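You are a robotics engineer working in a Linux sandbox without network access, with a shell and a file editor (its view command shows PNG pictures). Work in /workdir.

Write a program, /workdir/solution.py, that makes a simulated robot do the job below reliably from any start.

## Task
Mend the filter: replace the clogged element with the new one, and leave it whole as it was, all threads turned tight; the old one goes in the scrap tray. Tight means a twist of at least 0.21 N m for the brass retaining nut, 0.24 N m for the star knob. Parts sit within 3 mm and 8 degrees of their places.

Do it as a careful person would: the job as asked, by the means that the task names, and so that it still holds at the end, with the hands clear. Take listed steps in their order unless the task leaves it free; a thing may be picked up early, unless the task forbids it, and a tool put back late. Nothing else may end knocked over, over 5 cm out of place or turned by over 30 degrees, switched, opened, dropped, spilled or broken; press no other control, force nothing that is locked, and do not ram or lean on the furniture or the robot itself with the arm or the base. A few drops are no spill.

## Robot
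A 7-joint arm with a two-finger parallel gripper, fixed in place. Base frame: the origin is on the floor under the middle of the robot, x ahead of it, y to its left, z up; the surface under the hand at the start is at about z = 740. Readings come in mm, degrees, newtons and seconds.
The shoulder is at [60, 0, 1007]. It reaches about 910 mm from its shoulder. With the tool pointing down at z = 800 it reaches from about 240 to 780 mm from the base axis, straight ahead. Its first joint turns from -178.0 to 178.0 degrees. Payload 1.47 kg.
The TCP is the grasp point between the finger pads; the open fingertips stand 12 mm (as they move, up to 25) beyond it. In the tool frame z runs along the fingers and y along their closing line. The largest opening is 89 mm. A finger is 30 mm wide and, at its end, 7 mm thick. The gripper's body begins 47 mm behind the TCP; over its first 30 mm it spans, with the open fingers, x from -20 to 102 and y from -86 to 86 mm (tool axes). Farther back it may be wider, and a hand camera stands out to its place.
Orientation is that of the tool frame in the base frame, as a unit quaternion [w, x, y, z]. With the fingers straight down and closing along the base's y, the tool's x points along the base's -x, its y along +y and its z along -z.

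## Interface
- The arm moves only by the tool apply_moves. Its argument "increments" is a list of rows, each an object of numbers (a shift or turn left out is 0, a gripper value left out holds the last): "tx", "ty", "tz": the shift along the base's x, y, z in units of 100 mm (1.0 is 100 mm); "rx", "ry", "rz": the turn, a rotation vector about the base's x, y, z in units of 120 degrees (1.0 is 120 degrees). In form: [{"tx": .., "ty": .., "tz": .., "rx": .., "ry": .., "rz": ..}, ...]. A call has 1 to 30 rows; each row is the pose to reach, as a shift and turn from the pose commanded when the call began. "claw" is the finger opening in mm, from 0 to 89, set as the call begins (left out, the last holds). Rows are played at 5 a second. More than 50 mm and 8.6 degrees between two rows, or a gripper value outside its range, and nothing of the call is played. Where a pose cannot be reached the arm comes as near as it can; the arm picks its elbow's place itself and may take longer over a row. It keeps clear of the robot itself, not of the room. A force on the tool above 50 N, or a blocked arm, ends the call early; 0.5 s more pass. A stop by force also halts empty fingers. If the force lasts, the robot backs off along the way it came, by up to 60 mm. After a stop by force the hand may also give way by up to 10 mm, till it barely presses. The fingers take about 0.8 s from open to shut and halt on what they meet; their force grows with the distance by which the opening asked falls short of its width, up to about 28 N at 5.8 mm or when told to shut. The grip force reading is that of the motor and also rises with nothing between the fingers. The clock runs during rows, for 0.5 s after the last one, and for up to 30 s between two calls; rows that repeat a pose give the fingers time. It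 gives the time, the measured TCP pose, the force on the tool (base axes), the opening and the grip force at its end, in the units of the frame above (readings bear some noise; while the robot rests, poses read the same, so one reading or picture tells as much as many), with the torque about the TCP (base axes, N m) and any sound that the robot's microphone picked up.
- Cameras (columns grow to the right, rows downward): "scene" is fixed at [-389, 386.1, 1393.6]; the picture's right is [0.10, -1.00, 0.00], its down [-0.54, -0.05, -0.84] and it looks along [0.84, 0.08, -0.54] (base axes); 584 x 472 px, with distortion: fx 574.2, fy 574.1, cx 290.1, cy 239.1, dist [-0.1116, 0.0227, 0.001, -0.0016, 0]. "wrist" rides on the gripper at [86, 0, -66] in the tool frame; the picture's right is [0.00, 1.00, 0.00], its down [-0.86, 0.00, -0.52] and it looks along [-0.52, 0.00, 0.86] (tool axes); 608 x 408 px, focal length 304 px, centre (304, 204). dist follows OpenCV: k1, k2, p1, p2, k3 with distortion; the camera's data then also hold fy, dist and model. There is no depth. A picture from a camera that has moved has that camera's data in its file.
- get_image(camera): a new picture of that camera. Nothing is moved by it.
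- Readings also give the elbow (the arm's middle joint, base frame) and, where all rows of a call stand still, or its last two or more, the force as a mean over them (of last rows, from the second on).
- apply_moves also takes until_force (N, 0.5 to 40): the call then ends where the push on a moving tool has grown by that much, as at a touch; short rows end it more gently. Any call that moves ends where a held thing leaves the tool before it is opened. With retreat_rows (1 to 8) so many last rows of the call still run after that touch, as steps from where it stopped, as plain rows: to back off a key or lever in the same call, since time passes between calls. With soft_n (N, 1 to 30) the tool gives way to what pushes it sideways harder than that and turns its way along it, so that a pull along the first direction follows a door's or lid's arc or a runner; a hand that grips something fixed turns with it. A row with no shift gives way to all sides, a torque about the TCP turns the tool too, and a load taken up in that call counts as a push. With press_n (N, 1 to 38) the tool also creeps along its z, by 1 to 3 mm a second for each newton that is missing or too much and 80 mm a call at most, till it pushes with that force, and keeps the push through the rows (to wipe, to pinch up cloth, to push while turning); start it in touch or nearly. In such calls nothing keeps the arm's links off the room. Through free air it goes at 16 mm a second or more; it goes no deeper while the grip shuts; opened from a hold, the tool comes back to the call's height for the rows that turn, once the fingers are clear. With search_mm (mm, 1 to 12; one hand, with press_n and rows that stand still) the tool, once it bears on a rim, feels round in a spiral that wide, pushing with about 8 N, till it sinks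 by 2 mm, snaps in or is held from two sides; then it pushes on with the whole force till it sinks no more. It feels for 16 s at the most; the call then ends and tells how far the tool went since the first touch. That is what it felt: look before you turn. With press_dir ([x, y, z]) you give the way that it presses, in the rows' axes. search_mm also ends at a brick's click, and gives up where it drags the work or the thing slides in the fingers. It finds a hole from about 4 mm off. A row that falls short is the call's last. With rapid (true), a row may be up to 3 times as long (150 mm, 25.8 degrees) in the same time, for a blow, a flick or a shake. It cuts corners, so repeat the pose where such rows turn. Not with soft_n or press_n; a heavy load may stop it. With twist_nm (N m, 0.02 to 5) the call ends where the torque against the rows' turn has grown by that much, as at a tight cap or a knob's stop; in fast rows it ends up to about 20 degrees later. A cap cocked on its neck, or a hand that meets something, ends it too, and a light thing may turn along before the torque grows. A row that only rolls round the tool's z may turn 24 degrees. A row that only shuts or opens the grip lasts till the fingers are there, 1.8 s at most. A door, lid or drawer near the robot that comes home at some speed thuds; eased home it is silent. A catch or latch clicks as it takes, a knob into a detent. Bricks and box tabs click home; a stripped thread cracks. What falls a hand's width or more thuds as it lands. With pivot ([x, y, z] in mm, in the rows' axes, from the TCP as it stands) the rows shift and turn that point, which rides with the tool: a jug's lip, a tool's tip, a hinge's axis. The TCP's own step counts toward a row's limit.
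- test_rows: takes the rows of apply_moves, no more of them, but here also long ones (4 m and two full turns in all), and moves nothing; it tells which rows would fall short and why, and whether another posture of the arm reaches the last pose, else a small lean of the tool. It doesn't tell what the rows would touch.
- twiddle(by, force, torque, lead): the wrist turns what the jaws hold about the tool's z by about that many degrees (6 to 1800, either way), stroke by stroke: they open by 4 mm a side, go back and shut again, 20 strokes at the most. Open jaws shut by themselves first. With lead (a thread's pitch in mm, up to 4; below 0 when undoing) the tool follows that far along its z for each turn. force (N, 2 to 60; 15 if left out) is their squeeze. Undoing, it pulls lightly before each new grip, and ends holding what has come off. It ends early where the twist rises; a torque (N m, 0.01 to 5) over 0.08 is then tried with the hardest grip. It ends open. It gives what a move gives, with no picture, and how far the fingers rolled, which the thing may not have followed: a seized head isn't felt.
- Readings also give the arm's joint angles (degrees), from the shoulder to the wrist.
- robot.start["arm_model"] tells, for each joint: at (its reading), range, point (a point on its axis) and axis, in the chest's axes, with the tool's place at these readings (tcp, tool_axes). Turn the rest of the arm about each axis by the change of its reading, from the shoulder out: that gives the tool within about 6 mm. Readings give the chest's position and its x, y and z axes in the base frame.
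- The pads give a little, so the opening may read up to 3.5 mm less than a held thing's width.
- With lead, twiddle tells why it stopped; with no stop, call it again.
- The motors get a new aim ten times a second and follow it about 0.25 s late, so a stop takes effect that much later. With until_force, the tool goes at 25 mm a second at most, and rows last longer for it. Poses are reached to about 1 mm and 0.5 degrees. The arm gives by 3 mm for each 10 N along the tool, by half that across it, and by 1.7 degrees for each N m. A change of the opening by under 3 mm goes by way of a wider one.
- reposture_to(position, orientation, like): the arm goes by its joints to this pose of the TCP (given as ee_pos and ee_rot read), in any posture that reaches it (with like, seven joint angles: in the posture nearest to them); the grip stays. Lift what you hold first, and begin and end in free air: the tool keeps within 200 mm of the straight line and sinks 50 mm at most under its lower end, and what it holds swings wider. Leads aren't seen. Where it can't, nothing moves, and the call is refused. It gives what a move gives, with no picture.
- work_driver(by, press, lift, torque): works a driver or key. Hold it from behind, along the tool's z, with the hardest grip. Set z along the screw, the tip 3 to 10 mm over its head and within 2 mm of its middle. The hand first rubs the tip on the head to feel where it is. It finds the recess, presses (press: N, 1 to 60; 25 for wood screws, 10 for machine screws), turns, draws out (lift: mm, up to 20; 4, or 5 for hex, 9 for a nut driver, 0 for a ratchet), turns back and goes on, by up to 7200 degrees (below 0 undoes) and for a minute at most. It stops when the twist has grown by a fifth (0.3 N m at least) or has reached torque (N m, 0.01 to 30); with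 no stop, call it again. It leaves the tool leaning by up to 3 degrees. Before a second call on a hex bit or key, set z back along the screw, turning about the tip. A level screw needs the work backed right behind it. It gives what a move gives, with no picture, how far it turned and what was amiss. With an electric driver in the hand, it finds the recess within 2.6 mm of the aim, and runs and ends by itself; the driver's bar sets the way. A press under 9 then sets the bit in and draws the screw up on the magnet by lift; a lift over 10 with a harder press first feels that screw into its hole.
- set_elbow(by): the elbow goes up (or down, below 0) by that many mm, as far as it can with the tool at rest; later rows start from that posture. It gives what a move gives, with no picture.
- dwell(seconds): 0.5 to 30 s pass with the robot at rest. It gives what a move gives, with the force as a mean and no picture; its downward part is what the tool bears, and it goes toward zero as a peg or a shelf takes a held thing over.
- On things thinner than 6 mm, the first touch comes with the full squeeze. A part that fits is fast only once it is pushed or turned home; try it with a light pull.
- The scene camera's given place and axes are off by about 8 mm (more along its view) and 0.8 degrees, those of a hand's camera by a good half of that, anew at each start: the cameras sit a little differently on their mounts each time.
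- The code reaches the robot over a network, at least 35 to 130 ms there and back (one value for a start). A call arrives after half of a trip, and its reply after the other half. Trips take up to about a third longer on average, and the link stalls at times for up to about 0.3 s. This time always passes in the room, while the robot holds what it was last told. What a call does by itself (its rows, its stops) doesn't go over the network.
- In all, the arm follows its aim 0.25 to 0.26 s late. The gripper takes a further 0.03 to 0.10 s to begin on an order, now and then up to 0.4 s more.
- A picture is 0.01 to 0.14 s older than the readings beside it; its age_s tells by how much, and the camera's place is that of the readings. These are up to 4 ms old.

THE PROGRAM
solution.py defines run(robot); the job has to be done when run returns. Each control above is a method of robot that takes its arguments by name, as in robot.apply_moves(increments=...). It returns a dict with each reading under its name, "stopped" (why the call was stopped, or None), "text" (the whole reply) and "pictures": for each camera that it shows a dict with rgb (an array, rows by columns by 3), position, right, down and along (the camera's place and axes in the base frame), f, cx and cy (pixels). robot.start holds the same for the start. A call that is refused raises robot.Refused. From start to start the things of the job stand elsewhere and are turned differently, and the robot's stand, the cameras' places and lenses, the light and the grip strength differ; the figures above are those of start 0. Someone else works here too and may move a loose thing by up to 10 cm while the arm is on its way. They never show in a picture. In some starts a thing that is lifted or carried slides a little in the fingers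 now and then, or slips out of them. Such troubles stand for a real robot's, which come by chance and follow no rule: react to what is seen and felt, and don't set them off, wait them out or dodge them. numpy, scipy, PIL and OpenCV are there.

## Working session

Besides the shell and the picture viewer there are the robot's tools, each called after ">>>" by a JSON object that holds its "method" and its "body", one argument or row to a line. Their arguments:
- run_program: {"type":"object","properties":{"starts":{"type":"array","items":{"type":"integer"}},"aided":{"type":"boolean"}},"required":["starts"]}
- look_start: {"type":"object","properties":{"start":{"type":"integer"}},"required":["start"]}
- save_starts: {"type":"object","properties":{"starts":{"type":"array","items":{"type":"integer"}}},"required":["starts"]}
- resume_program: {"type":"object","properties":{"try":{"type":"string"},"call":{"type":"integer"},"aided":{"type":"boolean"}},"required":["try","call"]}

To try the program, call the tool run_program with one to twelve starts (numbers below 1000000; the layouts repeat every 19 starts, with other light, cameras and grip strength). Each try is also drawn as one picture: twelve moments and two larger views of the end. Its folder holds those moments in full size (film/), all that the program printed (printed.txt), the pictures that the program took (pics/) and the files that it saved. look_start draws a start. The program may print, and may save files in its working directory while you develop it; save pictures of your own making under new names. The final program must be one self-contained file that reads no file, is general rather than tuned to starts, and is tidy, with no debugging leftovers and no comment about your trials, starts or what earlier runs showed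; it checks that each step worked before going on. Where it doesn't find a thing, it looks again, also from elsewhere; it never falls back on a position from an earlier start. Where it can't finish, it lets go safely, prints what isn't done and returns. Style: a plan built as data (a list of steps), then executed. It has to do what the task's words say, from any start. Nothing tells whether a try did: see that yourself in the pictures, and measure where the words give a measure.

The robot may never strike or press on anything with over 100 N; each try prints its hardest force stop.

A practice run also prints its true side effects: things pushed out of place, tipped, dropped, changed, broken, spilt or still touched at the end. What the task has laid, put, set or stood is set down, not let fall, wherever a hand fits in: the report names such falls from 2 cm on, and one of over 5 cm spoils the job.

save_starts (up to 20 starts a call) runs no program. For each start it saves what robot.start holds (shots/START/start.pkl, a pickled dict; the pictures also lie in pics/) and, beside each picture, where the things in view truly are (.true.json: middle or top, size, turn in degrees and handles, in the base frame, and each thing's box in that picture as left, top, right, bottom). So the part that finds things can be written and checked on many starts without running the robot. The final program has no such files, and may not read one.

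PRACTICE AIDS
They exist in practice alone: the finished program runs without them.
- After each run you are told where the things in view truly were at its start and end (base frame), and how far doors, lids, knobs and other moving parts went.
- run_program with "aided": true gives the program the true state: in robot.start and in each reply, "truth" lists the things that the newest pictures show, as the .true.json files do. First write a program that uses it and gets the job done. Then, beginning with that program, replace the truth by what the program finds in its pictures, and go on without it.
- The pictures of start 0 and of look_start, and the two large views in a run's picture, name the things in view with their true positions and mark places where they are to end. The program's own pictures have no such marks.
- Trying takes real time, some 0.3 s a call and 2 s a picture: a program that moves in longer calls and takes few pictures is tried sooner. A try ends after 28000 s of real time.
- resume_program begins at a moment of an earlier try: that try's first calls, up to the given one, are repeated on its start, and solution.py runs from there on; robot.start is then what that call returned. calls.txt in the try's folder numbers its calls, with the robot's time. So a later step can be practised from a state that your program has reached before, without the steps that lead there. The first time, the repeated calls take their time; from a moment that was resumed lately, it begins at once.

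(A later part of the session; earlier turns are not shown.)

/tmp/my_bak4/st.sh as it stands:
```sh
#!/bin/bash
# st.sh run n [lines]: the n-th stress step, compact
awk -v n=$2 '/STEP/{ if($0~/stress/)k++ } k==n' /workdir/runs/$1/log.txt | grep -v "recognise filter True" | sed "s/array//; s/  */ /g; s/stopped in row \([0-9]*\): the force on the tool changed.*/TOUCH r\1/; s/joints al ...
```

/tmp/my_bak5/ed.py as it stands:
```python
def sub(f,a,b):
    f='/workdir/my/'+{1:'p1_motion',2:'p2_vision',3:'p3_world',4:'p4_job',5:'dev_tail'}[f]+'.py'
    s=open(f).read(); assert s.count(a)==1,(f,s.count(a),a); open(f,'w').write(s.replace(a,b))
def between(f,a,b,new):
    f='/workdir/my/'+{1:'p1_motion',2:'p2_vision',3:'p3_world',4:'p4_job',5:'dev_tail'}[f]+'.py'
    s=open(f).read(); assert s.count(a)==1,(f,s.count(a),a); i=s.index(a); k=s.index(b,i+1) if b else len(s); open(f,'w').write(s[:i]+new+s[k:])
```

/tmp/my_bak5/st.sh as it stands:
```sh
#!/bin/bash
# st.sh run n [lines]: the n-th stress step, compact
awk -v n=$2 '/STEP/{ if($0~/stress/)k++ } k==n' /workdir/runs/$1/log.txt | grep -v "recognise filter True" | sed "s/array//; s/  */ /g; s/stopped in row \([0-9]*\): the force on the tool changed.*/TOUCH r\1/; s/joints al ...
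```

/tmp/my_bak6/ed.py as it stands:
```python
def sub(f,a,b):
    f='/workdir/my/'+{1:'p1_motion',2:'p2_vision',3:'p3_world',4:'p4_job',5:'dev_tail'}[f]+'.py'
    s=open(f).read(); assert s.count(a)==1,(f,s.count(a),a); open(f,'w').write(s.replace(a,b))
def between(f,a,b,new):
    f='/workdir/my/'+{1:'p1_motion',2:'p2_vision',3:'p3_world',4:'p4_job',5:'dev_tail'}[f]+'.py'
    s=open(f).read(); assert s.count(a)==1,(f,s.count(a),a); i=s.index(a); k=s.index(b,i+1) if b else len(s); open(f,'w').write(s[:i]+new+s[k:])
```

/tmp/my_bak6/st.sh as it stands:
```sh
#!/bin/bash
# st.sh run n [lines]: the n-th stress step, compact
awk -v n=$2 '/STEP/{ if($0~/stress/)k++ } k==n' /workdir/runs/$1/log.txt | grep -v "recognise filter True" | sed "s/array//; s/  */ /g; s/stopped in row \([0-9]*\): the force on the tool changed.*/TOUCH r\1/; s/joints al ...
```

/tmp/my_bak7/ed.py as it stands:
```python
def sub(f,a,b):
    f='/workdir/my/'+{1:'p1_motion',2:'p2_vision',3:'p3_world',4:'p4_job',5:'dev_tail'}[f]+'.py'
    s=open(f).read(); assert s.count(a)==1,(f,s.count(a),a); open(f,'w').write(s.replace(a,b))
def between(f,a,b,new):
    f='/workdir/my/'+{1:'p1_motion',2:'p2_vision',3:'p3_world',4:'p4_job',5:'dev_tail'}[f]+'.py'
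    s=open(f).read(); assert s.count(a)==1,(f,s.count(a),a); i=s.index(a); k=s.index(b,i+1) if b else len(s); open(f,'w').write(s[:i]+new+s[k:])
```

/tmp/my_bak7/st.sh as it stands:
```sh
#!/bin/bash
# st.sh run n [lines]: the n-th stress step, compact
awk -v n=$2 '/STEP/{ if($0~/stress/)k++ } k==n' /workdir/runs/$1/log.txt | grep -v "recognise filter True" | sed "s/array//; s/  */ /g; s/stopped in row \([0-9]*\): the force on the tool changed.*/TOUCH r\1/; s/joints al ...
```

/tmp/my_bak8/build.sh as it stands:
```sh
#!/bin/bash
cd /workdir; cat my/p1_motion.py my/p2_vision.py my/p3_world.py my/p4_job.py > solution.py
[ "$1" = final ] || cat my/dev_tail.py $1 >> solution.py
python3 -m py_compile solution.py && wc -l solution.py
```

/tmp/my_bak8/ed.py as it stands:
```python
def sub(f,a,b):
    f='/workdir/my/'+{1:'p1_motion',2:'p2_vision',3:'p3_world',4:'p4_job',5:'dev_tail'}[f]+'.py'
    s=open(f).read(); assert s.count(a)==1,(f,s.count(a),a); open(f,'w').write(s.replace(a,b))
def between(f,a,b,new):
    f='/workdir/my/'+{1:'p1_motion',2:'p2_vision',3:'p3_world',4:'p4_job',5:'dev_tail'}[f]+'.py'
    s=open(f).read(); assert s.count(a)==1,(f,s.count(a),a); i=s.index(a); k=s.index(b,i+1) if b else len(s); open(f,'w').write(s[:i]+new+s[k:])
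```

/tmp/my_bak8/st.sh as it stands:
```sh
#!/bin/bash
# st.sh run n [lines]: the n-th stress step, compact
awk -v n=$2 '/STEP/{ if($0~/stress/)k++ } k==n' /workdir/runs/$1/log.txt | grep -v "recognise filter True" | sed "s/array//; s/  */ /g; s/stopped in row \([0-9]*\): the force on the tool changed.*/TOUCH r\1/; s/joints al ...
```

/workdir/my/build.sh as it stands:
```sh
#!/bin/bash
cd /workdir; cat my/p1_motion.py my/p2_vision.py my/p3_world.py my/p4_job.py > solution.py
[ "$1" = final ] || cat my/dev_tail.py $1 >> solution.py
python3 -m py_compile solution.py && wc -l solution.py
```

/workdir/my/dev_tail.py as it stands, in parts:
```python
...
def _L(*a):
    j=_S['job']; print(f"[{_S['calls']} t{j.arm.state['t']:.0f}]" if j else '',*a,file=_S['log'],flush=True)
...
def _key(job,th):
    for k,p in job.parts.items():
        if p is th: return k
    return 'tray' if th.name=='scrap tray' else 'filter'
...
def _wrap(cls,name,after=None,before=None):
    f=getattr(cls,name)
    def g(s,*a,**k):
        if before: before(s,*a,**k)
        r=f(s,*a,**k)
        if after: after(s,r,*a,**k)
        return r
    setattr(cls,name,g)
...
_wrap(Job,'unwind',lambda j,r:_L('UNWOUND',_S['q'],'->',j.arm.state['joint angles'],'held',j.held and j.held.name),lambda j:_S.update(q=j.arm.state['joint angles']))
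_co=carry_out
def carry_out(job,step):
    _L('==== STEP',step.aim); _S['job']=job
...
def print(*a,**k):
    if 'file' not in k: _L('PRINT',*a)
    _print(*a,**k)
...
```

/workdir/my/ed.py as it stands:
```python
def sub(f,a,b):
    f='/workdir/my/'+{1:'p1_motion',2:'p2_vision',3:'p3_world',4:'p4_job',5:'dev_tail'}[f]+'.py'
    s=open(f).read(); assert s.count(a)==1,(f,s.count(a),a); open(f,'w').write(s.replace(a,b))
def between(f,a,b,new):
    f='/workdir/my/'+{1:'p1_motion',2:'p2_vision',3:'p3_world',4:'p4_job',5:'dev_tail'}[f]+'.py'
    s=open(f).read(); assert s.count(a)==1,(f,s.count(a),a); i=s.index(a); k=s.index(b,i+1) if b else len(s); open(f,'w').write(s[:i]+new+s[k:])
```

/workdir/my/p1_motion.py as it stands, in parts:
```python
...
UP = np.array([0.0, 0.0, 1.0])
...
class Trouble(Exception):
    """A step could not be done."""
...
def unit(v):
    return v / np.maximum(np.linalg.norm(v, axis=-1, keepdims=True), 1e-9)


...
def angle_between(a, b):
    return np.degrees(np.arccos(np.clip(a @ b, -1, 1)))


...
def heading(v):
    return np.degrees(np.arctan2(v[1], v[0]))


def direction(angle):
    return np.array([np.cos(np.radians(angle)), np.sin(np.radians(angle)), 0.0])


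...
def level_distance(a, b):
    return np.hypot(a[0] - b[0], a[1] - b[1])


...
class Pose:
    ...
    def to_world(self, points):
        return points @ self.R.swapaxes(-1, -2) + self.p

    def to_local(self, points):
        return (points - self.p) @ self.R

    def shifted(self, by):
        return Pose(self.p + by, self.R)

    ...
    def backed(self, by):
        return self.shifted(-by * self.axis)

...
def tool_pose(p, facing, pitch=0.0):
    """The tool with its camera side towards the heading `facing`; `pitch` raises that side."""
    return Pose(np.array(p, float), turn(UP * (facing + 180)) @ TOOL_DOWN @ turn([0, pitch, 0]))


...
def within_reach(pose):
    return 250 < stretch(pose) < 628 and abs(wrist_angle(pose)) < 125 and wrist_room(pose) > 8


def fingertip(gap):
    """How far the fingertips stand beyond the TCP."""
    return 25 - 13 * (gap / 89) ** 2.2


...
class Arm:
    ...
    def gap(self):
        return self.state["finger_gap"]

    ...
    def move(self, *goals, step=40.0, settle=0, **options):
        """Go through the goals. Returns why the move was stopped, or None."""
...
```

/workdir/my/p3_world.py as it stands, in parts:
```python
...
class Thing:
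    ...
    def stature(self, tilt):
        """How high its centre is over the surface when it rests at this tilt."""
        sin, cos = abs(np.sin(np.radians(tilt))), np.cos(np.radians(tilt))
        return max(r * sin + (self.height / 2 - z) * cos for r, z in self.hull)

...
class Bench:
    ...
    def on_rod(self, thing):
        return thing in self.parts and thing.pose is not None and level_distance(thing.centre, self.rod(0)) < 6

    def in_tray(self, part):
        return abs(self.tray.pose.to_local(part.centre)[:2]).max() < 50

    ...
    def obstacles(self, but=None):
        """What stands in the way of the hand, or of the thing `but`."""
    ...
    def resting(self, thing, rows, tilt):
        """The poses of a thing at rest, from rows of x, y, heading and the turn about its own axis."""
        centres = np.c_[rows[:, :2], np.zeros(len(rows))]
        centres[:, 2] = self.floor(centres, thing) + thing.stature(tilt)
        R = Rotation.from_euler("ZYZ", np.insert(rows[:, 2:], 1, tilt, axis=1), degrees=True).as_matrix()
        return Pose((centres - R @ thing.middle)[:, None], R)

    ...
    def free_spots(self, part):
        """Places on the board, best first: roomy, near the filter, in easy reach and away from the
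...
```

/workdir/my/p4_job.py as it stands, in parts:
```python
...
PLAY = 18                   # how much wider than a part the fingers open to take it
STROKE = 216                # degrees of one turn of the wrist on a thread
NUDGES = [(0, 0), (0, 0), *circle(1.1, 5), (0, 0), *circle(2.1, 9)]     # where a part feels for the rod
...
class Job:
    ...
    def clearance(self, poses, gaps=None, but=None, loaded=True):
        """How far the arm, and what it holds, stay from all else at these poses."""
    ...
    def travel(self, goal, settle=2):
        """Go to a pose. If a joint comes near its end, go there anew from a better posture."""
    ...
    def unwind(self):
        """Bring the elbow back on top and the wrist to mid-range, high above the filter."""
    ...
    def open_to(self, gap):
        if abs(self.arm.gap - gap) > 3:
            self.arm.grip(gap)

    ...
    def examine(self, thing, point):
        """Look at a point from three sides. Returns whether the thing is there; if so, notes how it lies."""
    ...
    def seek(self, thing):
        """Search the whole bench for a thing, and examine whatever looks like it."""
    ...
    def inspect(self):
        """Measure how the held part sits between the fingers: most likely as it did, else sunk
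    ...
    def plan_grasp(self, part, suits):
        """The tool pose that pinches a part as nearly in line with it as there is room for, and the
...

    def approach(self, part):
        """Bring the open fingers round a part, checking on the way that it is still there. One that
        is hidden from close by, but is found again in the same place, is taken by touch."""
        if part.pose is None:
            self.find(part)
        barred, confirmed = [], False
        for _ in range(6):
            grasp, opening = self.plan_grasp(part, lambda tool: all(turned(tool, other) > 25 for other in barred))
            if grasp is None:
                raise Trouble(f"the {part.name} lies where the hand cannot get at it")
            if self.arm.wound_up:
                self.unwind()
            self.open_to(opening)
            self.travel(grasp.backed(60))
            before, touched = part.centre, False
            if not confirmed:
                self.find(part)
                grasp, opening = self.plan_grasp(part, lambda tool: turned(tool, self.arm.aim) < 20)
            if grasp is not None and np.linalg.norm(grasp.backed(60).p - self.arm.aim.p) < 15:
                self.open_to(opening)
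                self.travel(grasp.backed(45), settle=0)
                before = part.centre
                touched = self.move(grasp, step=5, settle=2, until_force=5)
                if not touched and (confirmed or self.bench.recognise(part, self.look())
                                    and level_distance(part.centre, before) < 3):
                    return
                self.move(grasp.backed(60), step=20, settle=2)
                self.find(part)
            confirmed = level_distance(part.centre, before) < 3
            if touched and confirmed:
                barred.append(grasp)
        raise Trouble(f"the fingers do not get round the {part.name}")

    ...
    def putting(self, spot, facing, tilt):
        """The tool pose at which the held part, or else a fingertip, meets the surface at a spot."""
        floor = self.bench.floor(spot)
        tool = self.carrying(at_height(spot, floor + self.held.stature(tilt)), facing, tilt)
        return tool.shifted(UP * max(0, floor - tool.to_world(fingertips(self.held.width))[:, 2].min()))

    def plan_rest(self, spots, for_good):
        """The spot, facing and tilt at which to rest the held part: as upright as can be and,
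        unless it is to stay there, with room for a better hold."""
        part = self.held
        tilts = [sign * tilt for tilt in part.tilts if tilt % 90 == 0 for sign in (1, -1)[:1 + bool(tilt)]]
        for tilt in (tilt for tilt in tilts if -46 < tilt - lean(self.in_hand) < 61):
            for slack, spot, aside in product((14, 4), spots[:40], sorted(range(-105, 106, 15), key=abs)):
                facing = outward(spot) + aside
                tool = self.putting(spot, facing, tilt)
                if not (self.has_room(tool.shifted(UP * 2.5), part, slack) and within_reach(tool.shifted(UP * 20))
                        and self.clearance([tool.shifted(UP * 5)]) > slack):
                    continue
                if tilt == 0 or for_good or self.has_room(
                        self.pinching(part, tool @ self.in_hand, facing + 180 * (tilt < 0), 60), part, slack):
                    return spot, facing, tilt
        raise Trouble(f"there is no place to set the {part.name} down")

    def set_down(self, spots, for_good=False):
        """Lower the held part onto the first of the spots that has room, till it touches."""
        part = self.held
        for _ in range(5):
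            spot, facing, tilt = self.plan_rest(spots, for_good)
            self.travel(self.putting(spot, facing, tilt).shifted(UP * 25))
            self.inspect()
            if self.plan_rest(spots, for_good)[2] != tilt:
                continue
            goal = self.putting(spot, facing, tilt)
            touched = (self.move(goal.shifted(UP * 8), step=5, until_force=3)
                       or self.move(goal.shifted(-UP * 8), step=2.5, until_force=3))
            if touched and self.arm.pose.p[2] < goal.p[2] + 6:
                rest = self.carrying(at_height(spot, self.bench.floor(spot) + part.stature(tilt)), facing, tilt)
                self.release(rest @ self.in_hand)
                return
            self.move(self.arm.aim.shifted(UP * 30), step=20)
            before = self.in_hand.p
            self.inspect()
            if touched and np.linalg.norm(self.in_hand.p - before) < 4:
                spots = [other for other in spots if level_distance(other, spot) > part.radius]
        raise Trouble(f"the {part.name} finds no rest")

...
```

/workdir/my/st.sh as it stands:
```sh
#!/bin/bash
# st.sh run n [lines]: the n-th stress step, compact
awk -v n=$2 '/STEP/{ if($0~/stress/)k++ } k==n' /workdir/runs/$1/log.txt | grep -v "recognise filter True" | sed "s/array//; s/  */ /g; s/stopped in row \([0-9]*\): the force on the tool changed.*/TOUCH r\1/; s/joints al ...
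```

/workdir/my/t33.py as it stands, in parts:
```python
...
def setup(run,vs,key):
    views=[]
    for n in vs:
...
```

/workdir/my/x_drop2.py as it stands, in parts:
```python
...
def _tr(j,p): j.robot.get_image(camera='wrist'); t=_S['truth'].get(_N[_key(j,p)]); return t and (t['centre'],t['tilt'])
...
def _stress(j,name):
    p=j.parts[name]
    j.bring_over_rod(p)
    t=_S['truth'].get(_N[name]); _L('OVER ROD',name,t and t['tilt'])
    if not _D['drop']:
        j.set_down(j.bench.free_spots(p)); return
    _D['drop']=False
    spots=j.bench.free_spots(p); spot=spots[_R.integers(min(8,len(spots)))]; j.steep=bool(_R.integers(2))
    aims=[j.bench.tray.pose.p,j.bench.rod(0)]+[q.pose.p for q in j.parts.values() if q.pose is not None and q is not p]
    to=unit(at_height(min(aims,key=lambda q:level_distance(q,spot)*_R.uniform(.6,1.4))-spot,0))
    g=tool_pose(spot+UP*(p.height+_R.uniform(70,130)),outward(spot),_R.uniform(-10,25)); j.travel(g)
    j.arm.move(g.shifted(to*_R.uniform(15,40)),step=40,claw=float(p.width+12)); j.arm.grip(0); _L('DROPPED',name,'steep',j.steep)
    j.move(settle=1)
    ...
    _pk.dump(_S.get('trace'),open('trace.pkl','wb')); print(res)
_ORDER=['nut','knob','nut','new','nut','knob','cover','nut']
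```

```bash
cd /workdir; python3 - <<'E'
exec(open('my/ed.py').read())
sub(4,'''    def approach(self, part):
''','''    def plan_shove(self, part):
        """The tool pose that sets the shut fingertips behind a part, or else on top of it, and the
        shift that takes it from there towards the open."""
        def openness(shift):
            way = part.centre + np.outer((0.25, 0.5, 0.75, 1), shift)
            return sum(min(self.bench.clearance(p, but=part), 60) for p in way) + 0.3 * shift @ to_free_spot

        to_free_spot = unit(self.bench.free_spots(part)[0] - part.centre)
        shifts = sorted((45 * direction(angle) for angle in range(0, 360, 20)), key=openness)[:-5:-1]
        top = part.stature(180 - part.tilt)
        for (behind, height), shift, pitch, aside in product(((0.8 * part.radius, 0), (0, top - 4)), shifts,
                                                             (0, 20, -20), (0, 90, 180, 270)):
            tips = part.centre - behind * unit(shift) + height * UP
            tool = tool_pose(tips, heading(shift) + aside, pitch).backed(fingertip(0))
            way = [tool.backed(60), tool, tool.shifted(shift / 2), tool.shifted(shift)]
            if all(map(within_reach, way)) and self.clearance(way, [0], part) > 2:
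                return tool, shift
        raise Trouble(f"the {part.name} lies where the hand cannot get at it")

    def shove(self, part):
        """Push a part that lies too tight for a hold into the open."""
        tool, shift = self.plan_shove(part)
        self.open_to(0)
        self.travel(tool.backed(60))
        self.move(tool, step=3, until_force=3)
        self.move(self.arm.aim.shifted(shift), step=4, until_force=10)
        self.move(self.arm.aim.backed(60), step=20, settle=2)
        part.pose = part.pose.shifted(shift / 2)
        if not self.examine(part, part.centre):
            self.seek(part)

    def approach(self, part):
''')
sub(4,'''            if grasp is None:
                raise Trouble(f"the {part.name} lies where the hand cannot get at it")
            if self.arm.wound_up:
                self.unwind()
''','''            if self.arm.wound_up:
                self.unwind()
            if grasp is None and not self.bench.on_rod(part):
                self.shove(part)
                barred, confirmed = [], False
                continue
            if grasp is None:
                break
''')
sub(4,'''                touched = self.move(grasp, step=5, settle=2, until_force=5)
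''','''                touched = self.move(grasp, step=5, settle=2, until_force=5)
                if touched and np.linalg.norm(self.arm.pose.p - grasp.p) < 4.5:
                    touched = self.move(self.arm.aim.backed(2.5), settle=2)
''')
sub(4,'''within_reach(tool.shifted(UP * 20))''','''within_reach(tool.shifted(UP * HOVER))''')
sub(4,'''            self.travel(self.putting(spot, facing, tilt).shifted(UP * 25))
            self.inspect()
            if self.plan_rest(spots, for_good)[2] != tilt:
                continue
            goal = self.putting(spot, facing, tilt)
''','''            self.travel(self.putting(spot, facing, tilt).shifted(UP * HOVER))
            self.inspect()
            goal = self.putting(spot, facing, tilt)
            if self.plan_rest(spots, for_good)[2] != tilt or not within_reach(goal.backed(60)):
                continue
''')
sub(4,'''STROKE = 216 ''','''HOVER = 45                  # from this high a part is set down slowly: the fingers clear it, should it fall
STROKE = 216 ''')
sub(5,'''_co=carry_out
''','''_wrap(Job,'plan_shove',lambda j,r,p:_L('SHOVE',_key(j,p),'tilt',round(p.tilt),'at',j.bench.frame.to_local(p.centre).round(),'tips',j.bench.frame.to_local(r[0].backed(-25).p).round(),'by',(r[1]@j.bench.frame.R).round(),'lean',round(angle_between(r[0].axis,-UP))))
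_co=carry_out
''')
E
cat > my/t34.py <<'E'
exec(open('my/t33.py').read().split("if __name__")[0])
for run,vs,key in (('030_start1013',(206,207,208),'nut'),('030_start2010',(145,146,147),'knob'),('030_start2005',(110,111,112),'nut')):
    j,p=setup(run,vs,key); F=j.bench.frame
    t=time.time(); tool,shift=j.plan_shove(p); print(run,F.to_local(p.centre),F.to_local(tool.backed(-25).p),shift@F.R,angle_between(tool.axis,-UP),time.time()-t)
    rng=np.random.default_rng(0)
    for k,tilt in (('nut',90),('knob',90),('knob',40)):
        q=j.parts[k]; keep=q.pose; keep2=p.pose; p.pose=None; q.pose=None; n=0; res=[]
        while n<40:
            xy=j.bench.frame.to_world(np.array([rng.uniform(-250,250),rng.uniform(-110,160),0]))
            pose=j.bench.resting(q,np.array([[xy[0],xy[1],rng.uniform(0,360),rng.uniform(0,72)]]),tilt)[0]
            pts=pose.to_world(q.solid.points); room=min(b.gap(pts).min() for b in j.bench.obstacles(q)[2:])
            if room<0.5 or room>15: continue
            q.pose=pose; n+=1
            if j.plan_grasp(q,lambda t:True)[0] is None:
                try:
                    tool,shift=j.plan_shove(q); deep=level_distance(tool.backed(-25).p,q.centre)>3
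                    q.pose=pose.shifted(shift); res.append(('D' if deep else 'T')+('+' if j.plan_grasp(q,lambda t:True)[0] is not None else '-')+('t' if j.bench.in_tray(type('P',(),dict(centre=xy))) else ''))
                except Trouble: res.append('X'+str(F.to_local(xy)[:2].round()))
            q.pose=None
        q.pose=keep; p.pose=keep2; print('  ',k,tilt,*res,flush=True)
E
timeout 570 python3 my/t34.py
```

```text
030_start1013 [114.83  54.28  16.  ] [120.31  65.85  16.  ] [-19.25 -40.67   0.  ] 20.00000000000001 0.08862948417663574
   nut 90 T- T+ D+ D+ T+ D+ D+ D+ D+ D- T- D+ D- D- D+ T+ D-
   knob 90 D+ D+ T- D+ T+ T+ T+ D- D+ D- D+ D+ T- D+ D+ D+
   knob 40 T+ T+ D+ D+ T+ D+ D+ D+ D+
030_start2010 [118.23  23.44  17.  ] [122.95  36.19  17.  ] [-15.6  -42.21   0.  ] 20.000000000000032 0.0917654037475586
   nut 90 X[-30. 148.] D+ T+ D+ D+ D+ D+ T+ D+ D+ T+ D+ D+ T+ D+ D+
   knob 90 D+ D+ T+ D- T+ D+ T+ D+ X[-16. -12.] D- T+ T-
   knob 40 D- T+ T+ D+ D+ T+ D- D+ T+ D+ D+ D+ D+ D+ T+
030_start2005 [80.97 -6.31 13.53] [ 75.48 -17.88  13.53] [19.28 40.66  0.  ] 0.0 0.17622590065002441
   nut 90 D+ D+ D+ D+ D+ D+ T+ D- D+ D+ T+ X[-188.   56.] D+ T- D+ D+ D- D+
   knob 90 D+ X[-196.   43.] D+ D+ D- X[-197.   50.] T+ D+ T- D- D+ D+ X[-197.   59.] T+ X[-196.   42.] T+ D+ T- D+
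   knob 40 T+ T- D+ T+ X[-205.   36.] T+ T+ D+
```

```bash
cd /workdir; python3 - <<'E'
exec(open('my/ed.py').read())
sub(4,'''key=openness)[:-5:-1]
        top = part.stature(180 - part.tilt)
        for (behind, height), shift, pitch, aside in product(((0.8 * part.radius, 0), (0, top - 4)), shifts,
                                                             (0, 20, -20), (0, 90, 180, 270)):
''','''key=openness, reverse=True)
        places = (0.8 * part.radius, 0), (0, part.stature(180 - part.tilt) - 4)
        for shift, (behind, height), pitch, aside in product(shifts[:8], places, (0, 20, -20, 35), (0, 90, 180, 270)):
''')
s=open('my/x_drop2.py').read()
s=s.replace("_L('DROPPED',name,'steep',j.steep)","_L('DROPPED',name,'steep',j.steep); _D['force']=True")
s=s.replace("_ORDER=['nut','knob','nut','new','nut','knob','cover','nut']","""_ORDER=['nut','knob','nut','knob','nut','knob','new','nut']
_pg=Job.plan_grasp
def _pg2(j,p,s):
    if _D.pop('force',None) and 20<p.tilt<160: _L('FORCED'); return None,None
    return _pg(j,p,s)
Job.plan_grasp=_pg2
_wrap(Job,'shove',lambda j,r,p:_L('SHOVED',_D['pre2'],'->',_tr(j,p)),lambda j,p:_D.update(pre2=_tr(j,p)))
""")
open('my/x_drop3.py','w').write(s)
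E
my/build.sh my/x_drop3.py; timeout 500 python3 my/t34.py
```

```text
1821 solution.py
030_start1013 [114.83  54.28  16.  ] [120.31  65.85  16.  ] [-19.25 -40.67   0.  ] 20.00000000000001 0.09442996978759766
   nut 90 T+ T+ D+ T+ T+ D+ T+ T+ D+ D- T- T+ T- D- T+ T+ D-
   knob 90 T+ D+ T- T+ T+ T+ T+ D- D+ T+ D+ T- T- D+ T+ D+
   knob 40 T+ T+ T+ T+ T+ D+ T+ T+ D+
030_start2010 [118.23  23.44  17.  ] [122.95  36.19  17.  ] [-15.6  -42.21   0.  ] 20.000000000000032 0.10255622863769531
   nut 90 T+ T+ T+ T+ D+ T+ D+ T+ D+ D+ T+ T+ T+ T+ D+ T+
   knob 90 D+ D+ T+ T- T+ D+ T+ D+ T+ D- T+ T-
   knob 40 D- D+ T+ D+ D+ T+ T+ T+ T+ D+ T+ T+ D+ D+ T+
030_start2005 [80.97 -6.31 13.53] [80.97 -6.31 24.86] [44.85  3.63  0.  ] 0.0 0.1549971103668213
   nut 90 D+ D+ D+ D+ T+ D+ T+ D- T+ D+ T+ X[-188.   56.] D+ T- D+ D+ D- D+
   knob 90 D+ X[-196.   43.] T+ T+ D- X[-197.   50.] T+ D+ T- T- D+ D+ X[-197.   59.] T+ X[-196.   42.] T+ D+ T- D+
   knob 40 T+ T- T+ T+ T+ T+ T+ T+
```

>>> {"method": "run_program", "body": {
  "starts": [1013,2005,2010,1008,2003,2006,2008,2009],
  "aided": true
}}

```text
start 1013: the program ran to its end; ended at 883 s after 402 calls; force stops 0; side effects: none; picture: runs/031_start1013/film.png
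truly, at the start (base frame, mm): element middle [279.0, 569.0, 786.0], turned -94.0 degrees; filter cover middle [240.0, 453.0, 835.0], turned -45.0 degrees; star knob middle [240.0, 453.0, 891.0], turned -45.0 degrees; scrap tray top [445.0, 382.0, 762.0], turned -45.0 degrees; scrap tray middle [445.0, 382.0, 773.0], turned -45.0 degrees; filter head middle [240.0, 453.0, 829.0], turned -45.0 degrees; filter kit board middle [255.0, 467.0, 749.0], turned -45.0 degrees
truly, at the end (base frame, mm): element middle [279.0, 569.0, 786.0], turned -94.0 degrees; filter cover middle [370.0, 476.0, 803.0], turned -123.0 degrees; brass retaining nut middle [382.0, 431.0, 766.0], turned -178.0 degrees; star knob middle [148.0, 573.0, 769.0], turned 82.0 degrees; clogged element middle [447.0, 382.0, 790.0], turned -135.0 degrees; scrap tray top [446.0, 382.0, 762.0], turned -45.0 degrees; filter head middle [237.0, 460.0, 829.0], turned -46.0 degrees; filter kit board middle [254.0, 467.0, 749.0], turned -45.0 degrees; scrap tray middle [446.0, 382.0, 773.0], turned -45.0 degrees; filter leaflet middle [474.0, 716.0, 873.0], turned -26.0 degrees
stress nut: the retaining nut slipped out of the fingers
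stress nut: the fingers do not get round the retaining nut
stress nut: the retaining nut lies where the hand cannot get at it
stress nut: the retaining nut lies where the hand cannot get at it
stress nut: the retaining nut lies where the hand cannot get at it
[('nut', False, 501)]

start 2005: the program ran to its end; ended at 1802 s after 975 calls; force stops 0; side effects: none; picture: runs/031_start2005/film.png
truly, at the start (base frame, mm): element middle [217.0, 804.0, 759.0], turned 131.0 degrees; filter cover middle [170.0, 523.0, 835.0], turned -45.0 degrees; star knob middle [170.0, 523.0, 891.0], turned -45.0 degrees; scrap tray top [375.0, 453.0, 762.0], turned -45.0 degrees; filter head middle [170.0, 523.0, 829.0], turned -45.0 degrees; filter kit board middle [184.0, 537.0, 749.0], turned -45.0 degrees
truly, at the end (base frame, mm): element middle [242.0, 418.0, 786.0], turned 173.0 degrees; filter cover middle [77.0, 645.0, 803.0], turned -91.0 degrees; brass retaining nut middle [245.0, 601.0, 766.0], turned -62.0 degrees; star knob middle [301.0, 544.0, 769.0], turned -145.0 degrees; clogged element middle [376.0, 453.0, 790.0], turned -125.0 degrees; scrap tray top [375.0, 453.0, 762.0], turned -45.0 degrees; filter kit board middle [184.0, 537.0, 749.0], turned -45.0 degrees; filter head middle [170.0, 523.0, 829.0], turned -45.0 degrees; scrap tray middle [375.0, 453.0, 773.0], turned -45.0 degrees; filter leaflet middle [439.0, 795.0, 873.0], turned -60.0 degrees; knurled collet nut middle [-28.0, 863.0, 752.0], turned 135.0 degrees; knurled collet nut middle [18.0, 909.0, 752.0], turned 135.0 degrees; knurled collet nut middle [65.0, 956.0, 752.0], turned 135.0 degrees; knurled collet nut middle [112.0, 1003.0, 752.0], turned 135.0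 degrees
stress nut: the retaining nut slipped out of the fingers
stress knob: the star knob slipped out of the fingers
stress nut: the retaining nut slipped out of the fingers
stress knob: the star knob slipped out of the fingers
stress nut: the retaining nut slipped out of the fingers
stress knob: the star knob slipped out of the fingers
stress new: the new element slipped out of the fingers
stress nut: the retaining nut slipped out of the fingers
[('nut', True, 177), ('knob', True, 182), ('nut', True, 216), ('knob', True, 275), ('nut', True, 109), ('knob', True, 119), ('new', True, 172), ('nut', True, 183)]

start 2010: the program ran to its end; ended at 1926 s after 995 calls; force stops 0; side effects: none; picture: runs/031_start2010/film.png
truly, at the start (base frame, mm): element middle [490.0, 386.0, 786.0], turned 99.0 degrees; filter cover middle [440.0, 250.0, 835.0], turned -90.0 degrees; star knob middle [440.0, 250.0, 891.0], turned -90.0 degrees; scrap tray top [535.0, 55.0, 762.0], turned -90.0 degrees; filter head middle [440.0, 250.0, 829.0], turned -90.0 degrees
truly, at the end (base frame, mm): filter cover middle [570.0, 226.0, 803.0], turned -157.0 degrees; brass retaining nut middle [416.0, 124.0, 766.0], turned 41.0 degrees; star knob middle [459.0, 400.0, 769.0], turned 153.0 degrees; clogged element middle [538.0, 54.0, 790.0], turned -174.0 degrees; scrap tray top [535.0, 55.0, 762.0], turned -90.0 degrees; filter head middle [440.0, 250.0, 829.0], turned -90.0 degrees; scrap tray middle [535.0, 55.0, 773.0], turned -90.0 degrees; filter kit board middle [460.0, 250.0, 749.0], turned -90.0 degrees; filter leaflet middle [819.0, 155.0, 873.0], turned -109.0 degrees
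stress nut: the retaining nut slipped out of the fingers
stress knob: the star knob slipped out of the fingers
stress nut: the retaining nut slipped out of the fingers
stress nut: the retaining nut slipped out of the fingers
stress knob: the star knob slipped out of the fingers
stress knob: the star knob slipped out of the fingers
stress nut: the retaining nut slipped out of the fingers
stress nut: the retaining nut slipped out of the fingers
stress knob: the star knob slipped out of the fingers
stress new: the new element slipped out of the fingers
stress nut: the retaining nut slipped out of the fingers
[('nut', True, 178), ('knob', True, 221), ('nut', True, 119), ('knob', True, 288), ('nut', True, 282), ('knob', True, 248), ('new', True, 85), ('nut', True, 88)]

start 1008: the program ran to its end; ended at 1456 s after 823 calls; force stops 0; side effects: none; picture: runs/031_start1008/film.png
truly, at the start (base frame, mm): element middle [502.0, 439.0, 786.0], turned 24.0 degrees; filter cover middle [440.0, 200.0, 835.0], turned -90.0 degrees; star knob middle [440.0, 200.0, 891.0], turned -90.0 degrees; scrap tray top [535.0, 5.0, 762.0], turned -90.0 degrees; scrap tray middle [535.0, 5.0, 773.0], turned -90.0 degrees; filter head middle [440.0, 200.0, 829.0], turned -90.0 degrees
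truly, at the end (base frame, mm): element middle [460.0, 426.0, 786.0], turned 32.0 degrees; filter cover middle [574.0, 169.0, 803.0], turned 153.0 degrees; brass retaining nut middle [460.0, 325.0, 766.0], turned -128.0 degrees; star knob middle [548.0, 301.0, 769.0], turned 104.0 degrees; clogged element middle [536.0, 5.0, 790.0], turned -180.0 degrees; filter head middle [439.0, 199.0, 829.0], turned -86.0 degrees; filter kit board middle [460.0, 200.0, 749.0], turned -90.0 degrees; knurled collet nut middle [540.0, 580.0, 752.0], turned 90.0 degrees; knurled collet nut middle [606.0, 580.0, 752.0], turned 90.0 degrees; scrap tray middle [535.0, 5.0, 773.0], turned -90.0 degrees; knurled collet nut middle [672.0, 580.0, 752.0], turned 90.0 degrees; knurled collet nut middle [738.0, 580.0, 752.0], turned 90.0 degrees; filter leaflet middle [814.0, 125.0, 873.0], turned -100.0 degrees; green banded chamfer mill middle [703.0, 649.0, 781.0], turned -90.0 degrees; knurled collet nut middle [804.0, 580.0, 752.0], turned 90.0 degrees
unscrew the retaining nut: the retaining nut slipped out of the fingers
stress nut: the retaining nut slipped out of the fingers
stress knob: the star knob slipped out of the fingers
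stress nut: the retaining nut slipped out of the fingers
stress knob: the star knob slipped out of the fingers
stress nut: the retaining nut slipped out of the fingers
stress knob: the star knob slipped out of the fingers
stress new: the new element slipped out of the fingers
stress new: the new element slipped out of the fingers
stress nut: the retaining nut slipped out of the fingers
[('nut', True, 84), ('knob', True, 177), ('nut', True, 167), ('knob', True, 228), ('nut', True, 75), ('knob', True, 82), ('new', True, 126), ('nut', True, 79)]

start 2003: the program ran to its end; ended at 760 s after 389 calls; force stops 0; side effects: none; picture: runs/031_start2003/film.png
truly, at the start (base frame, mm): element middle [148.0, 589.0, 786.0], turned 123.0 degrees; filter cover middle [240.0, 523.0, 835.0], turned -45.0 degrees; star knob middle [240.0, 523.0, 891.0], turned -45.0 degrees; scrap tray top [445.0, 453.0, 762.0], turned -45.0 degrees; scrap tray middle [445.0, 453.0, 773.0], turned -45.0 degrees; filter head middle [240.0, 523.0, 829.0], turned -45.0 degrees; filter kit board middle [255.0, 537.0, 749.0], turned -45.0 degrees
truly, at the end (base frame, mm): element middle [148.0, 589.0, 786.0], turned 123.0 degrees; filter cover middle [335.0, 582.0, 803.0], turned -115.0 degrees; brass retaining nut middle [229.0, 654.0, 766.0], turned 72.0 degrees; star knob middle [312.0, 417.0, 769.0], turned 59.0 degrees; clogged element middle [446.0, 452.0, 790.0], turned -131.0 degrees; scrap tray top [445.0, 453.0, 762.0], turned -45.0 degrees; filter head middle [240.0, 523.0, 829.0], turned -45.0 degrees; filter kit board middle [255.0, 537.0, 749.0], turned -45.0 degrees; filter leaflet middle [391.0, 835.0, 873.0], turned -57.0 degrees; scrap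 tray middle [445.0, 453.0, 773.0], turned -45.0 degrees; knurled collet nut middle [136.0, 956.0, 752.0], turned 135.0 degrees; knurled collet nut middle [182.0, 1003.0, 752.0], turned 135.0 degrees; green banded chamfer mill middle [109.0, 1027.0, 781.0], turned -45.0 degrees
stress nut: the arm falls short of its goal
stress nut: the retaining nut slipped out of the fingers
stress nut: the retaining nut slipped out of the fingers
stress nut: the retaining nut slipped out of the fingers
stress nut: the retaining nut slipped out of the fingers
[('nut', False, 360)]

start 2006: the program ran to its end; ended at 1563 s after 850 calls; force stops 0; side effects: none; picture: runs/031_start2006/film.png
truly, at the start (base frame, mm): element middle [95.0, 621.0, 786.0], turned -155.0 degrees; filter cover middle [205.0, 488.0, 835.0], turned -45.0 degrees; star knob middle [205.0, 488.0, 891.0], turned -45.0 degrees; scrap tray top [410.0, 417.0, 762.0], turned -45.0 degrees; scrap tray middle [410.0, 417.0, 773.0], turned -45.0 degrees
truly, at the end (base frame, mm): element middle [113.0, 609.0, 786.0], turned -158.0 degrees; filter cover middle [263.0, 616.0, 803.0], turned -108.0 degrees; brass retaining nut middle [276.0, 382.0, 766.0], turned 173.0 degrees; star knob middle [335.0, 511.0, 769.0], turned -10.0 degrees; clogged element middle [411.0, 416.0, 790.0], turned -130.0 degrees; scrap tray top [410.0, 417.0, 762.0], turned -45.0 degrees; filter head middle [205.0, 488.0, 829.0], turned -45.0 degrees; scrap tray middle [410.0, 417.0, 773.0], turned -45.0 degrees; filter kit board middle [219.0, 502.0, 749.0], turned -45.0 degrees; filter leaflet middle [499.0, 686.0, 873.0], turned -42.0 degrees
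stress nut: the retaining nut slipped out of the fingers
stress knob: the star knob slipped out of the fingers
stress nut: the retaining nut slipped out of the fingers
stress knob: the star knob slipped out of the fingers
stress nut: the retaining nut slipped out of the fingers
stress knob: the star knob slipped out of the fingers
stress new: the new element slipped out of the fingers
stress nut: the retaining nut slipped out of the fingers
[('nut', True, 180), ('knob', True, 139), ('nut', True, 179), ('knob', True, 95), ('nut', True, 80), ('knob', True, 228), ('new', True, 82), ('nut', True, 185)]

start 2008: the program ran to its end; ended at 2165 s after 1156 calls; force stops 0; side effects: none; picture: runs/031_start2008/film.png
truly, at the start (base frame, mm): element middle [142.0, 558.0, 786.0], turned -71.0 degrees; filter cover middle [240.0, 453.0, 835.0], turned -45.0 degrees; star knob middle [240.0, 453.0, 891.0], turned -45.0 degrees; scrap tray top [445.0, 382.0, 762.0], turned -45.0 degrees; filter head middle [240.0, 453.0, 829.0], turned -45.0 degrees; scrap tray middle [445.0, 382.0, 773.0], turned -45.0 degrees; filter kit board middle [255.0, 467.0, 749.0], turned -45.0 degrees
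truly, at the end (base frame, mm): element middle [131.0, 591.0, 786.0], turned -81.0 degrees; filter cover middle [279.0, 597.0, 803.0], turned -113.0 degrees; brass retaining nut middle [371.0, 443.0, 766.0], turned -50.0 degrees; star knob middle [367.0, 509.0, 769.0], turned 95.0 degrees; clogged element middle [447.0, 382.0, 790.0], turned -136.0 degrees; scrap tray middle [447.0, 383.0, 773.0], turned -45.0 degrees; filter head middle [240.0, 453.0, 829.0], turned -45.0 degrees; filter kit board middle [255.0, 467.0, 749.0], turned -45.0 degrees; filter leaflet middle [586.0, 642.0, 873.0], turned -44.0 degrees
stress nut: the retaining nut slipped out of the fingers
stress nut: the retaining nut slipped out of the fingers
stress nut: the retaining nut slipped out of the fingers
stress knob: the star knob slipped out of the fingers
stress nut: the retaining nut slipped out of the fingers
stress knob: the star knob slipped out of the fingers
stress nut: the retaining nut slipped out of the fingers
stress knob: the star knob slipped out of the fingers
stress new: the new element slipped out of the fingers
stress new: the new element slipped out of the fingers
stress new: the new element slipped out of the fingers
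stress nut: the retaining nut slipped out of the fingers
stress nut: the retaining nut slipped out of the fingers
[('nut', True, 289), ('knob', True, 229), ('nut', True, 76), ('knob', True, 267), ('nut', True, 218), ('knob', True, 292), ('new', True, 158), ('nut', True, 256)]

start 2009: the program ran to its end; ended at 2123 s after 1139 calls; force stops 0; side effects: none; picture: runs/031_start2009/film.png
truly, at the start (base frame, mm): element middle [243.0, 724.0, 786.0], turned -123.0 degrees; filter cover middle [205.0, 559.0, 835.0], turned -45.0 degrees; star knob middle [205.0, 559.0, 891.0], turned -45.0 degrees; scrap tray top [410.0, 488.0, 762.0], turned -45.0 degrees; filter head middle [205.0, 559.0, 829.0], turned -45.0 degrees; scrap tray middle [410.0, 488.0, 773.0], turned -45.0 degrees
truly, at the end (base frame, mm): element middle [263.0, 654.0, 786.0], turned -47.0 degrees; filter cover middle [113.0, 678.0, 803.0], turned -99.0 degrees; brass retaining nut middle [72.0, 563.0, 766.0], turned -16.0 degrees; star knob middle [296.0, 436.0, 769.0], turned 98.0 degrees; clogged element middle [410.0, 487.0, 790.0], turned -118.0 degrees; scrap tray top [410.0, 488.0, 762.0], turned -45.0 degrees; filter head middle [212.0, 541.0, 829.0], turned -43.0 degrees; filter kit board middle [219.0, 573.0, 749.0], turned -45.0 degrees; scrap tray middle [410.0, 488.0, 773.0], turned -45.0 degrees; knurled collet nut middle [7.0, 898.0, 752.0], turned 135.0 degrees
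put the clogged element in the scrap tray: the clogged element slipped out of the fingers
stress nut: the retaining nut slipped out of the fingers
stress nut: the retaining nut slipped out of the fingers
stress knob: the star knob slipped out of the fingers
stress nut: the retaining nut slipped out of the fingers
stress knob: the star knob slipped out of the fingers
stress nut: the retaining nut slipped out of the fingers
stress knob: the star knob slipped out of the fingers
stress new: the new element slipped out of the fingers
stress nut: the retaining nut slipped out of the fingers
stress nut: the retaining nut slipped out of the fingers
stress nut: the retaining nut slipped out of the fingers
stress nut: the retaining nut slipped out of the fingers
stress nut: the retaining nut slipped out of the fingers
[('nut', True, 250), ('knob', True, 176), ('nut', True, 266), ('knob', True, 236), ('nut', True, 84), ('knob', True, 146), ('new', True, 254), ('nut', False, 289)]
```

```bash
cd /workdir; grep -h -A1 "SHOVE " runs/031_start*/log.txt | grep -v "^--" | sed 's/stopped in row.*/TOUCH/; s/  */ /g' | cut -c1-170 | head -0; for r in runs/031_start*; do echo $r; grep "SHOVE" $r/log.txt | sed 's/  */ /g; s/\.0//g' | paste - - | sed 's/\[[0-9]* t[0-9]*\] SHOVED//' | cut -c1-220; done
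```

```text
runs/031_start1008
[522 t916] SHOVE knob tilt 40 at [-109. 80. 14.] tips [-113. 68. 14.] by [16. 42. 0.] lean 0	 ([519, 309, 772], 40) -> ([519, 309, 772], 40)
runs/031_start1013
[257 t450] SHOVE nut tilt 0 at [115. 78. 8.] tips [115. 78. 13.] by [-19. -41. 0.] lean 35	 ([377, 426, 766], 0) -> ([377, 426, 766], 0)
[271 t494] SHOVE nut tilt 0 at [115. 78. 8.] tips [115. 78. 13.] by [-19. -41. 0.] lean 35	 ([377, 426, 766], 0) -> ([379, 427, 766], 0)
[285 t535] SHOVE nut tilt 0 at [116. 80. 8.] tips [116. 80. 13.] by [-19. -41. 0.] lean 35	 ([379, 427, 766], 0) -> ([379, 428, 766], 0)
[301 t592] SHOVE nut tilt 0 at [115. 81. 8.] tips [115. 81. 13.] by [-19. -41. 0.] lean 35	 ([379, 428, 766], 0) -> ([380, 428, 766], 0)
[315 t622] SHOVE nut tilt 0 at [115. 81. 8.] tips [115. 81. 13.] by [-19. -41. 0.] lean 35	 ([380, 428, 766], 0) -> ([380, 429, 766], 0)
[329 t664] SHOVE nut tilt 0 at [115. 82. 8.] tips [115. 82. 13.] by [-19. -41. 0.] lean 35	 ([380, 429, 766], 0) -> ([380, 429, 766], 0)
[346 t712] SHOVE nut tilt 0 at [115. 83. 8.] tips [115. 83. 13.] by [-19. -41. 0.] lean 35	 ([380, 429, 766], 0) -> ([381, 429, 766], 0)
[362 t767] SHOVE nut tilt 0 at [115. 83. 8.] tips [115. 83. 13.] by [-19. -41. 0.] lean 35	 ([381, 429, 766], 0) -> ([381, 430, 766], 0)
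[376 t798] SHOVE nut tilt 0 at [115. 84. 8.] tips [115. 84. 13.] by [-19. -41. 0.] lean 35	 ([381, 430, 766], 0) -> ([382, 431, 766], 0)
runs/031_start2003
runs/031_start2005
[551 t989] SHOVE knob tilt 90 at [101. 61. 17.] tips [109. 50. 17.] by [-26. 37. 0.] lean 0	 ([284, 496, 775], 90) -> ([276, 524, 769], 180)
[686 t1261] SHOVE nut tilt 90 at [-39. 148. 16.] tips [-46. 159. 16.] by [ 26. -37. 0.] lean 0	 ([246, 656, 774], 90) -> ([243, 635, 766], 0)
[749 t1374] SHOVE knob tilt 90 at [151. -45. 17.] tips [159. -56. 17.] by [-26. 37. 0.] lean 0	 ([245, 385, 775], 90) -> ([261, 409, 769], 0)
runs/031_start2006
[349 t628] SHOVE knob tilt 90 at [122. 158. 17.] tips [134. 164. 17.] by [-41. -19. 0.] lean 20	 ([403, 513, 775], 90) -> ([385, 530, 769], 0)
runs/031_start2008
[573 t1021] SHOVE knob tilt 40 at [188. 21. 14.] tips [188. 21. 30.] by [-32. -32. 0.] lean 20	 ([384, 331, 777], 132) -> ([385, 332, 777], 135)
[707 t1284] SHOVE nut tilt 90 at [143. 20. 16.] tips [143. 20. 28.] by [-19. -41. 0.] lean 0	 ([356, 366, 774], 90) -> ([356, 365, 774], 90)
[722 t1319] SHOVE nut tilt 90 at [143. 20. 16.] tips [143. 20. 28.] by [-19. -41. 0.] lean 0	 ([356, 365, 774], 90) -> ([351, 361, 774], 90)
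[737 t1354] SHOVE nut tilt 90 at [143. 13. 16.] tips [143. 13. 28.] by [-32. -32. 0.] lean 0	 ([351, 361, 774], 90) -> ([350, 360, 773], 90)
[751 t1390] SHOVE nut tilt 90 at [143. 12. 16.] tips [155. 17. 16.] by [-41. -19. 0.] lean 0	 ([350, 360, 773], 90) -> ([332, 372, 766], 0)
runs/031_start2009
[497 t884] SHOVE nut tilt 141 at [52. 59. 16.] tips [47. 47. 16.] by [19. 41. 0.] lean 0	 ([284, 564, 775], 137) -> ([284, 564, 774], 139)
[641 t1167] SHOVE knob tilt 40 at [135. -20. 14.] tips [143. -31. 14.] by [-26. 37. 0.] lean 0	 ([288, 449, 772], 41) -> ([287, 466, 775], 90)
[905 t1658] SHOVE new tilt 108 at [-23. 199. 7.] tips [-22. 215. 7.] by [ -4. -45. 0.] lean 20	 ([329, 717, 768], 110) -> ([329, 718, 768], 110)
runs/031_start2010
[353 t645] SHOVE knob tilt 90 at [-98. -11. 17.] tips [-87. -18. 17.] by [-39. 23. 0.] lean 0	 ([429, 348, 775], 90) -> ([435, 357, 775], 90)
[529 t984] SHOVE knob tilt 40 at [-106. 99. 14.] tips [-106. 99. 30.] by [ -0. -45. 0.] lean 0	 ([538, 356, 772], 41) -> ([538, 356, 772], 40)
[543 t1022] SHOVE knob tilt 40 at [-103. 98. 14.] tips [-103. 98. 30.] by [ -0. -45. 0.] lean 0	 ([538, 356, 772], 40) -> ([538, 356, 772], 40)
```

```bash
cd /workdir; my/st.sh 031_start1013 1 70 190 | tail -62
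```

```text
[235] PRINT stress nut: the retaining nut slipped out of the fingers
[239] v40 guess1 nut 0.12 [(0.08, 0), (0.12, 90), (0.08, 180), (0.0, 0)] err [-153.7 53.4 40.2] tilt 90.0/0 [-31. 7. 48.]
[242] v41 guess1 nut 0.3 [(0.21, 0), (0.3, 90), (0.24, 180), (0.0, 0)] err [-423.1 153.3 -9.8] tilt 90.0/0 [-292. -114. -2.]
[244] v42 guess1 nut 0.22 [(0.21, 0), (0.13, 90), (0.22, 180), (0.0, 0)] no truth [-304. -167. -10.]
[246] v43 guess1 nut 0.36 [(0.21, 0), (0.36, 90), (0.14, 180), (0.0, 0)] err [5.8 2.2 8.2] tilt 90.0/0 [118. 84. 16.]
[248] v44 guess1 nut 0.19 [(0.14, 0), (0.19, 90), (0.19, 180), (0.01, 0)] no truth [-295. -175. -10.]
[250] v45 guess1 nut 0.88 [(0.88, 0), (0.56, 90), (0.51, 180), (0.02, 0)] err [-0.1 -0.4 0.7] tilt 0.0/0 [115. 77. 8.]
[256] v48 guess3 nut 0.84 [(0.84, 0), (0.46, 90), (0.53, 180)] err [-0. -0.4 0.7] tilt 0.0/0 [115. 78. 8.]
[256] grasp nut None
[257] SHOVE nut tilt 0 at [115. 78. 8.] tips [115. 78. 13.] by [-19. -41. 0.] lean 35
[260]  {uf: 3} [359.0, 419.6, 801.5] F [0.0, -0.5, 0.2] T -0.03 gap 0.0 | TOUCH r19
[269] v51 guess3 nut 0.75 [(0.75, 0), (0.44, 90), (0.4, 180)] err [0.5 0.2 0.7] tilt 0.0/0 [115. 78. 8.]
[270] SHOVED ([377.0, 426.0, 766.0], 0) -> ([377.0, 426.0, 766.0], 0)
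[270] grasp nut None
[271] SHOVE nut tilt 0 at [115. 78. 8.] tips [115. 78. 13.] by [-19. -41. 0.] lean 35
[274]  {uf: 3} [358.1, 419.6, 800.7] F [0.6, 0.6, 0.5] T -0.05 gap 0.1 | TOUCH r18
[283] v54 guess3 nut 0.9 [(0.9, 0), (0.44, 90), (0.53, 180)] err [-0.1 0.1 0.7] tilt 0.0/0 [116. 80. 8.]
[284] SHOVED ([377.0, 426.0, 766.0], 0) -> ([379.0, 427.0, 766.0], 0)
[284] grasp nut None
[285] SHOVE nut tilt 0 at [116. 80. 8.] tips [116. 80. 13.] by [-19. -41. 0.] lean 35
[288]  {uf: 3} [360.0, 421.6, 801.1] F [0.6, 0.4, 0.1] T 0.0 gap 0.1 | TOUCH r19
[297] v57 guess3 nut 0.67 [(0.67, 0), (0.33, 90), (0.4, 180)] err [ 0.4 -0. 0.7] tilt 0.0/0 [115. 81. 8.]
[298] SHOVED ([379.0, 427.0, 766.0], 0) -> ([379.0, 428.0, 766.0], 0)
[298] grasp nut None
[300] CALL reposture_to [239.9, 452.7, 1120.6] F [-0.4, 0.5, 0.6] T 0.02 gap 88.1 | None | 
[300] UNWOUND [126.2, 44.2, -78.6, 104.6, 25.0, 69.2, 86.3] -> [73.6, -5.9, -4.9, 101.0, -0.5, 75.1, 0.4] held None
[301] SHOVE nut tilt 0 at [115. 81. 8.] tips [115. 81. 13.] by [-19. -41. 0.] lean 35
[304]  {uf: 3} [359.9, 420.3, 800.6] F [-0.8, -0.3, 0.2] T 0.0 gap 0.0 | TOUCH r18
[313] v60 guess3 nut 0.73 [(0.73, 0), (0.37, 90), (0.4, 180)] err [-0.4 0.4 0.7] tilt 0.0/0 [115. 81. 8.]
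[314] SHOVED ([379.0, 428.0, 766.0], 0) -> ([380.0, 428.0, 766.0], 0)
[314] grasp nut None
[315] SHOVE nut tilt 0 at [115. 81. 8.] tips [115. 81. 13.] by [-19. -41. 0.] lean 35
[318]  {uf: 3} [360.1, 421.6, 800.5] F [-0.3, -0.4, -0.4] T 0.01 gap 0.2 | TOUCH r19
[327] v63 guess3 nut 0.87 [(0.87, 0), (0.43, 90), (0.49, 180)] err [ 0.1 -0.2 0.7] tilt 0.0/0 [115. 82. 8.]
[328] SHOVED ([380.0, 428.0, 766.0], 0) -> ([380.0, 429.0, 766.0], 0)
[328] grasp nut None
[329] SHOVE nut tilt 0 at [115. 82. 8.] tips [115. 82. 13.] by [-19. -41. 0.] lean 35
[332]  {uf: 3} [361.0, 421.5, 800.6] F [-0.5, -0.1, 0.6] T 0.0 gap 0.2 | TOUCH r19
[341] v66 guess3 nut 0.72 [(0.72, 0), (0.35, 90), (0.43, 180)] err [0.5 0.1 0.7] tilt 0.0/0 [115. 83. 8.]
[342] SHOVED ([380.0, 429.0, 766.0], 0) -> ([380.0, 429.0, 766.0], 0)
[342] PRINT stress nut: the fingers do not get round the retaining nut
[345] grasp nut None
[346] SHOVE nut tilt 0 at [115. 83. 8.] tips [115. 83. 13.] by [-19. -41. 0.] lean 35
[349]  {uf: 3} [360.8, 423.0, 800.6] F [0.1, 0.7, -0.1] T 0.0 gap 0.0 | TOUCH r18
[358] v69 guess3 nut 0.68 [(0.68, 0), (0.36, 90), (0.39, 180)] err [-0.3 0.5 0.7] tilt 0.0/0 [115. 83. 8.]
[359] SHOVED ([380.0, 429.0, 766.0], 0) -> ([381.0, 429.0, 766.0], 0)
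[359] grasp nut None
[361] CALL reposture_to [239.6, 452.5, 1120.2] F [-0.3, 0.5, 1.0] T -0.04 gap 89.0 | None | 
[361] UNWOUND [127.1, 51.1, -83.3, 103.7, 32.4, 72.1, 81.3] -> [72.8, -6.2, -4.1, 101.4, -0.6, 74.7, 0.4] held None
[362] SHOVE nut tilt 0 at [115. 83. 8.] tips [115. 83. 13.] by [-19. -41. 0.] lean 35
[365]  {uf: 3} [362.0, 421.9, 800.8] F [0.1, -0.1, -0.2] T -0.02 gap 0.0 | TOUCH r19
[374] v72 guess3 nut 0.73 [(0.73, 0), (0.35, 90), (0.43, 180)] err [0.6 0.3 0.7] tilt 0.0/0 [115. 84. 8.]
[375] SHOVED ([381.0, 429.0, 766.0], 0) -> ([381.0, 430.0, 766.0], 0)
[375] grasp nut None
[376] SHOVE nut tilt 0 at [115. 84. 8.] tips [115. 84. 13.] by [-19. -41. 0.] lean 35
[379]  {uf: 3} [363.0, 422.7, 800.7] F [0.0, -0.3, 0.6] T 0.01 gap 0.0 | TOUCH r19
[388] v75 guess3 nut 0.72 [(0.72, 0), (0.34, 90), (0.38, 180)] err [ 0. -0.5 0.7] tilt 0.0/0 [115. 85. 8.]
[389] SHOVED ([381.0, 430.0, 766.0], 0) -> ([382.0, 431.0, 766.0], 0)
[389] grasp nut None
[390] PRINT stress nut: the retaining nut lies where the hand cannot get at it
[393] grasp nut None
[394] PRINT stress nut: the retaining nut lies where the hand cannot get at it
```

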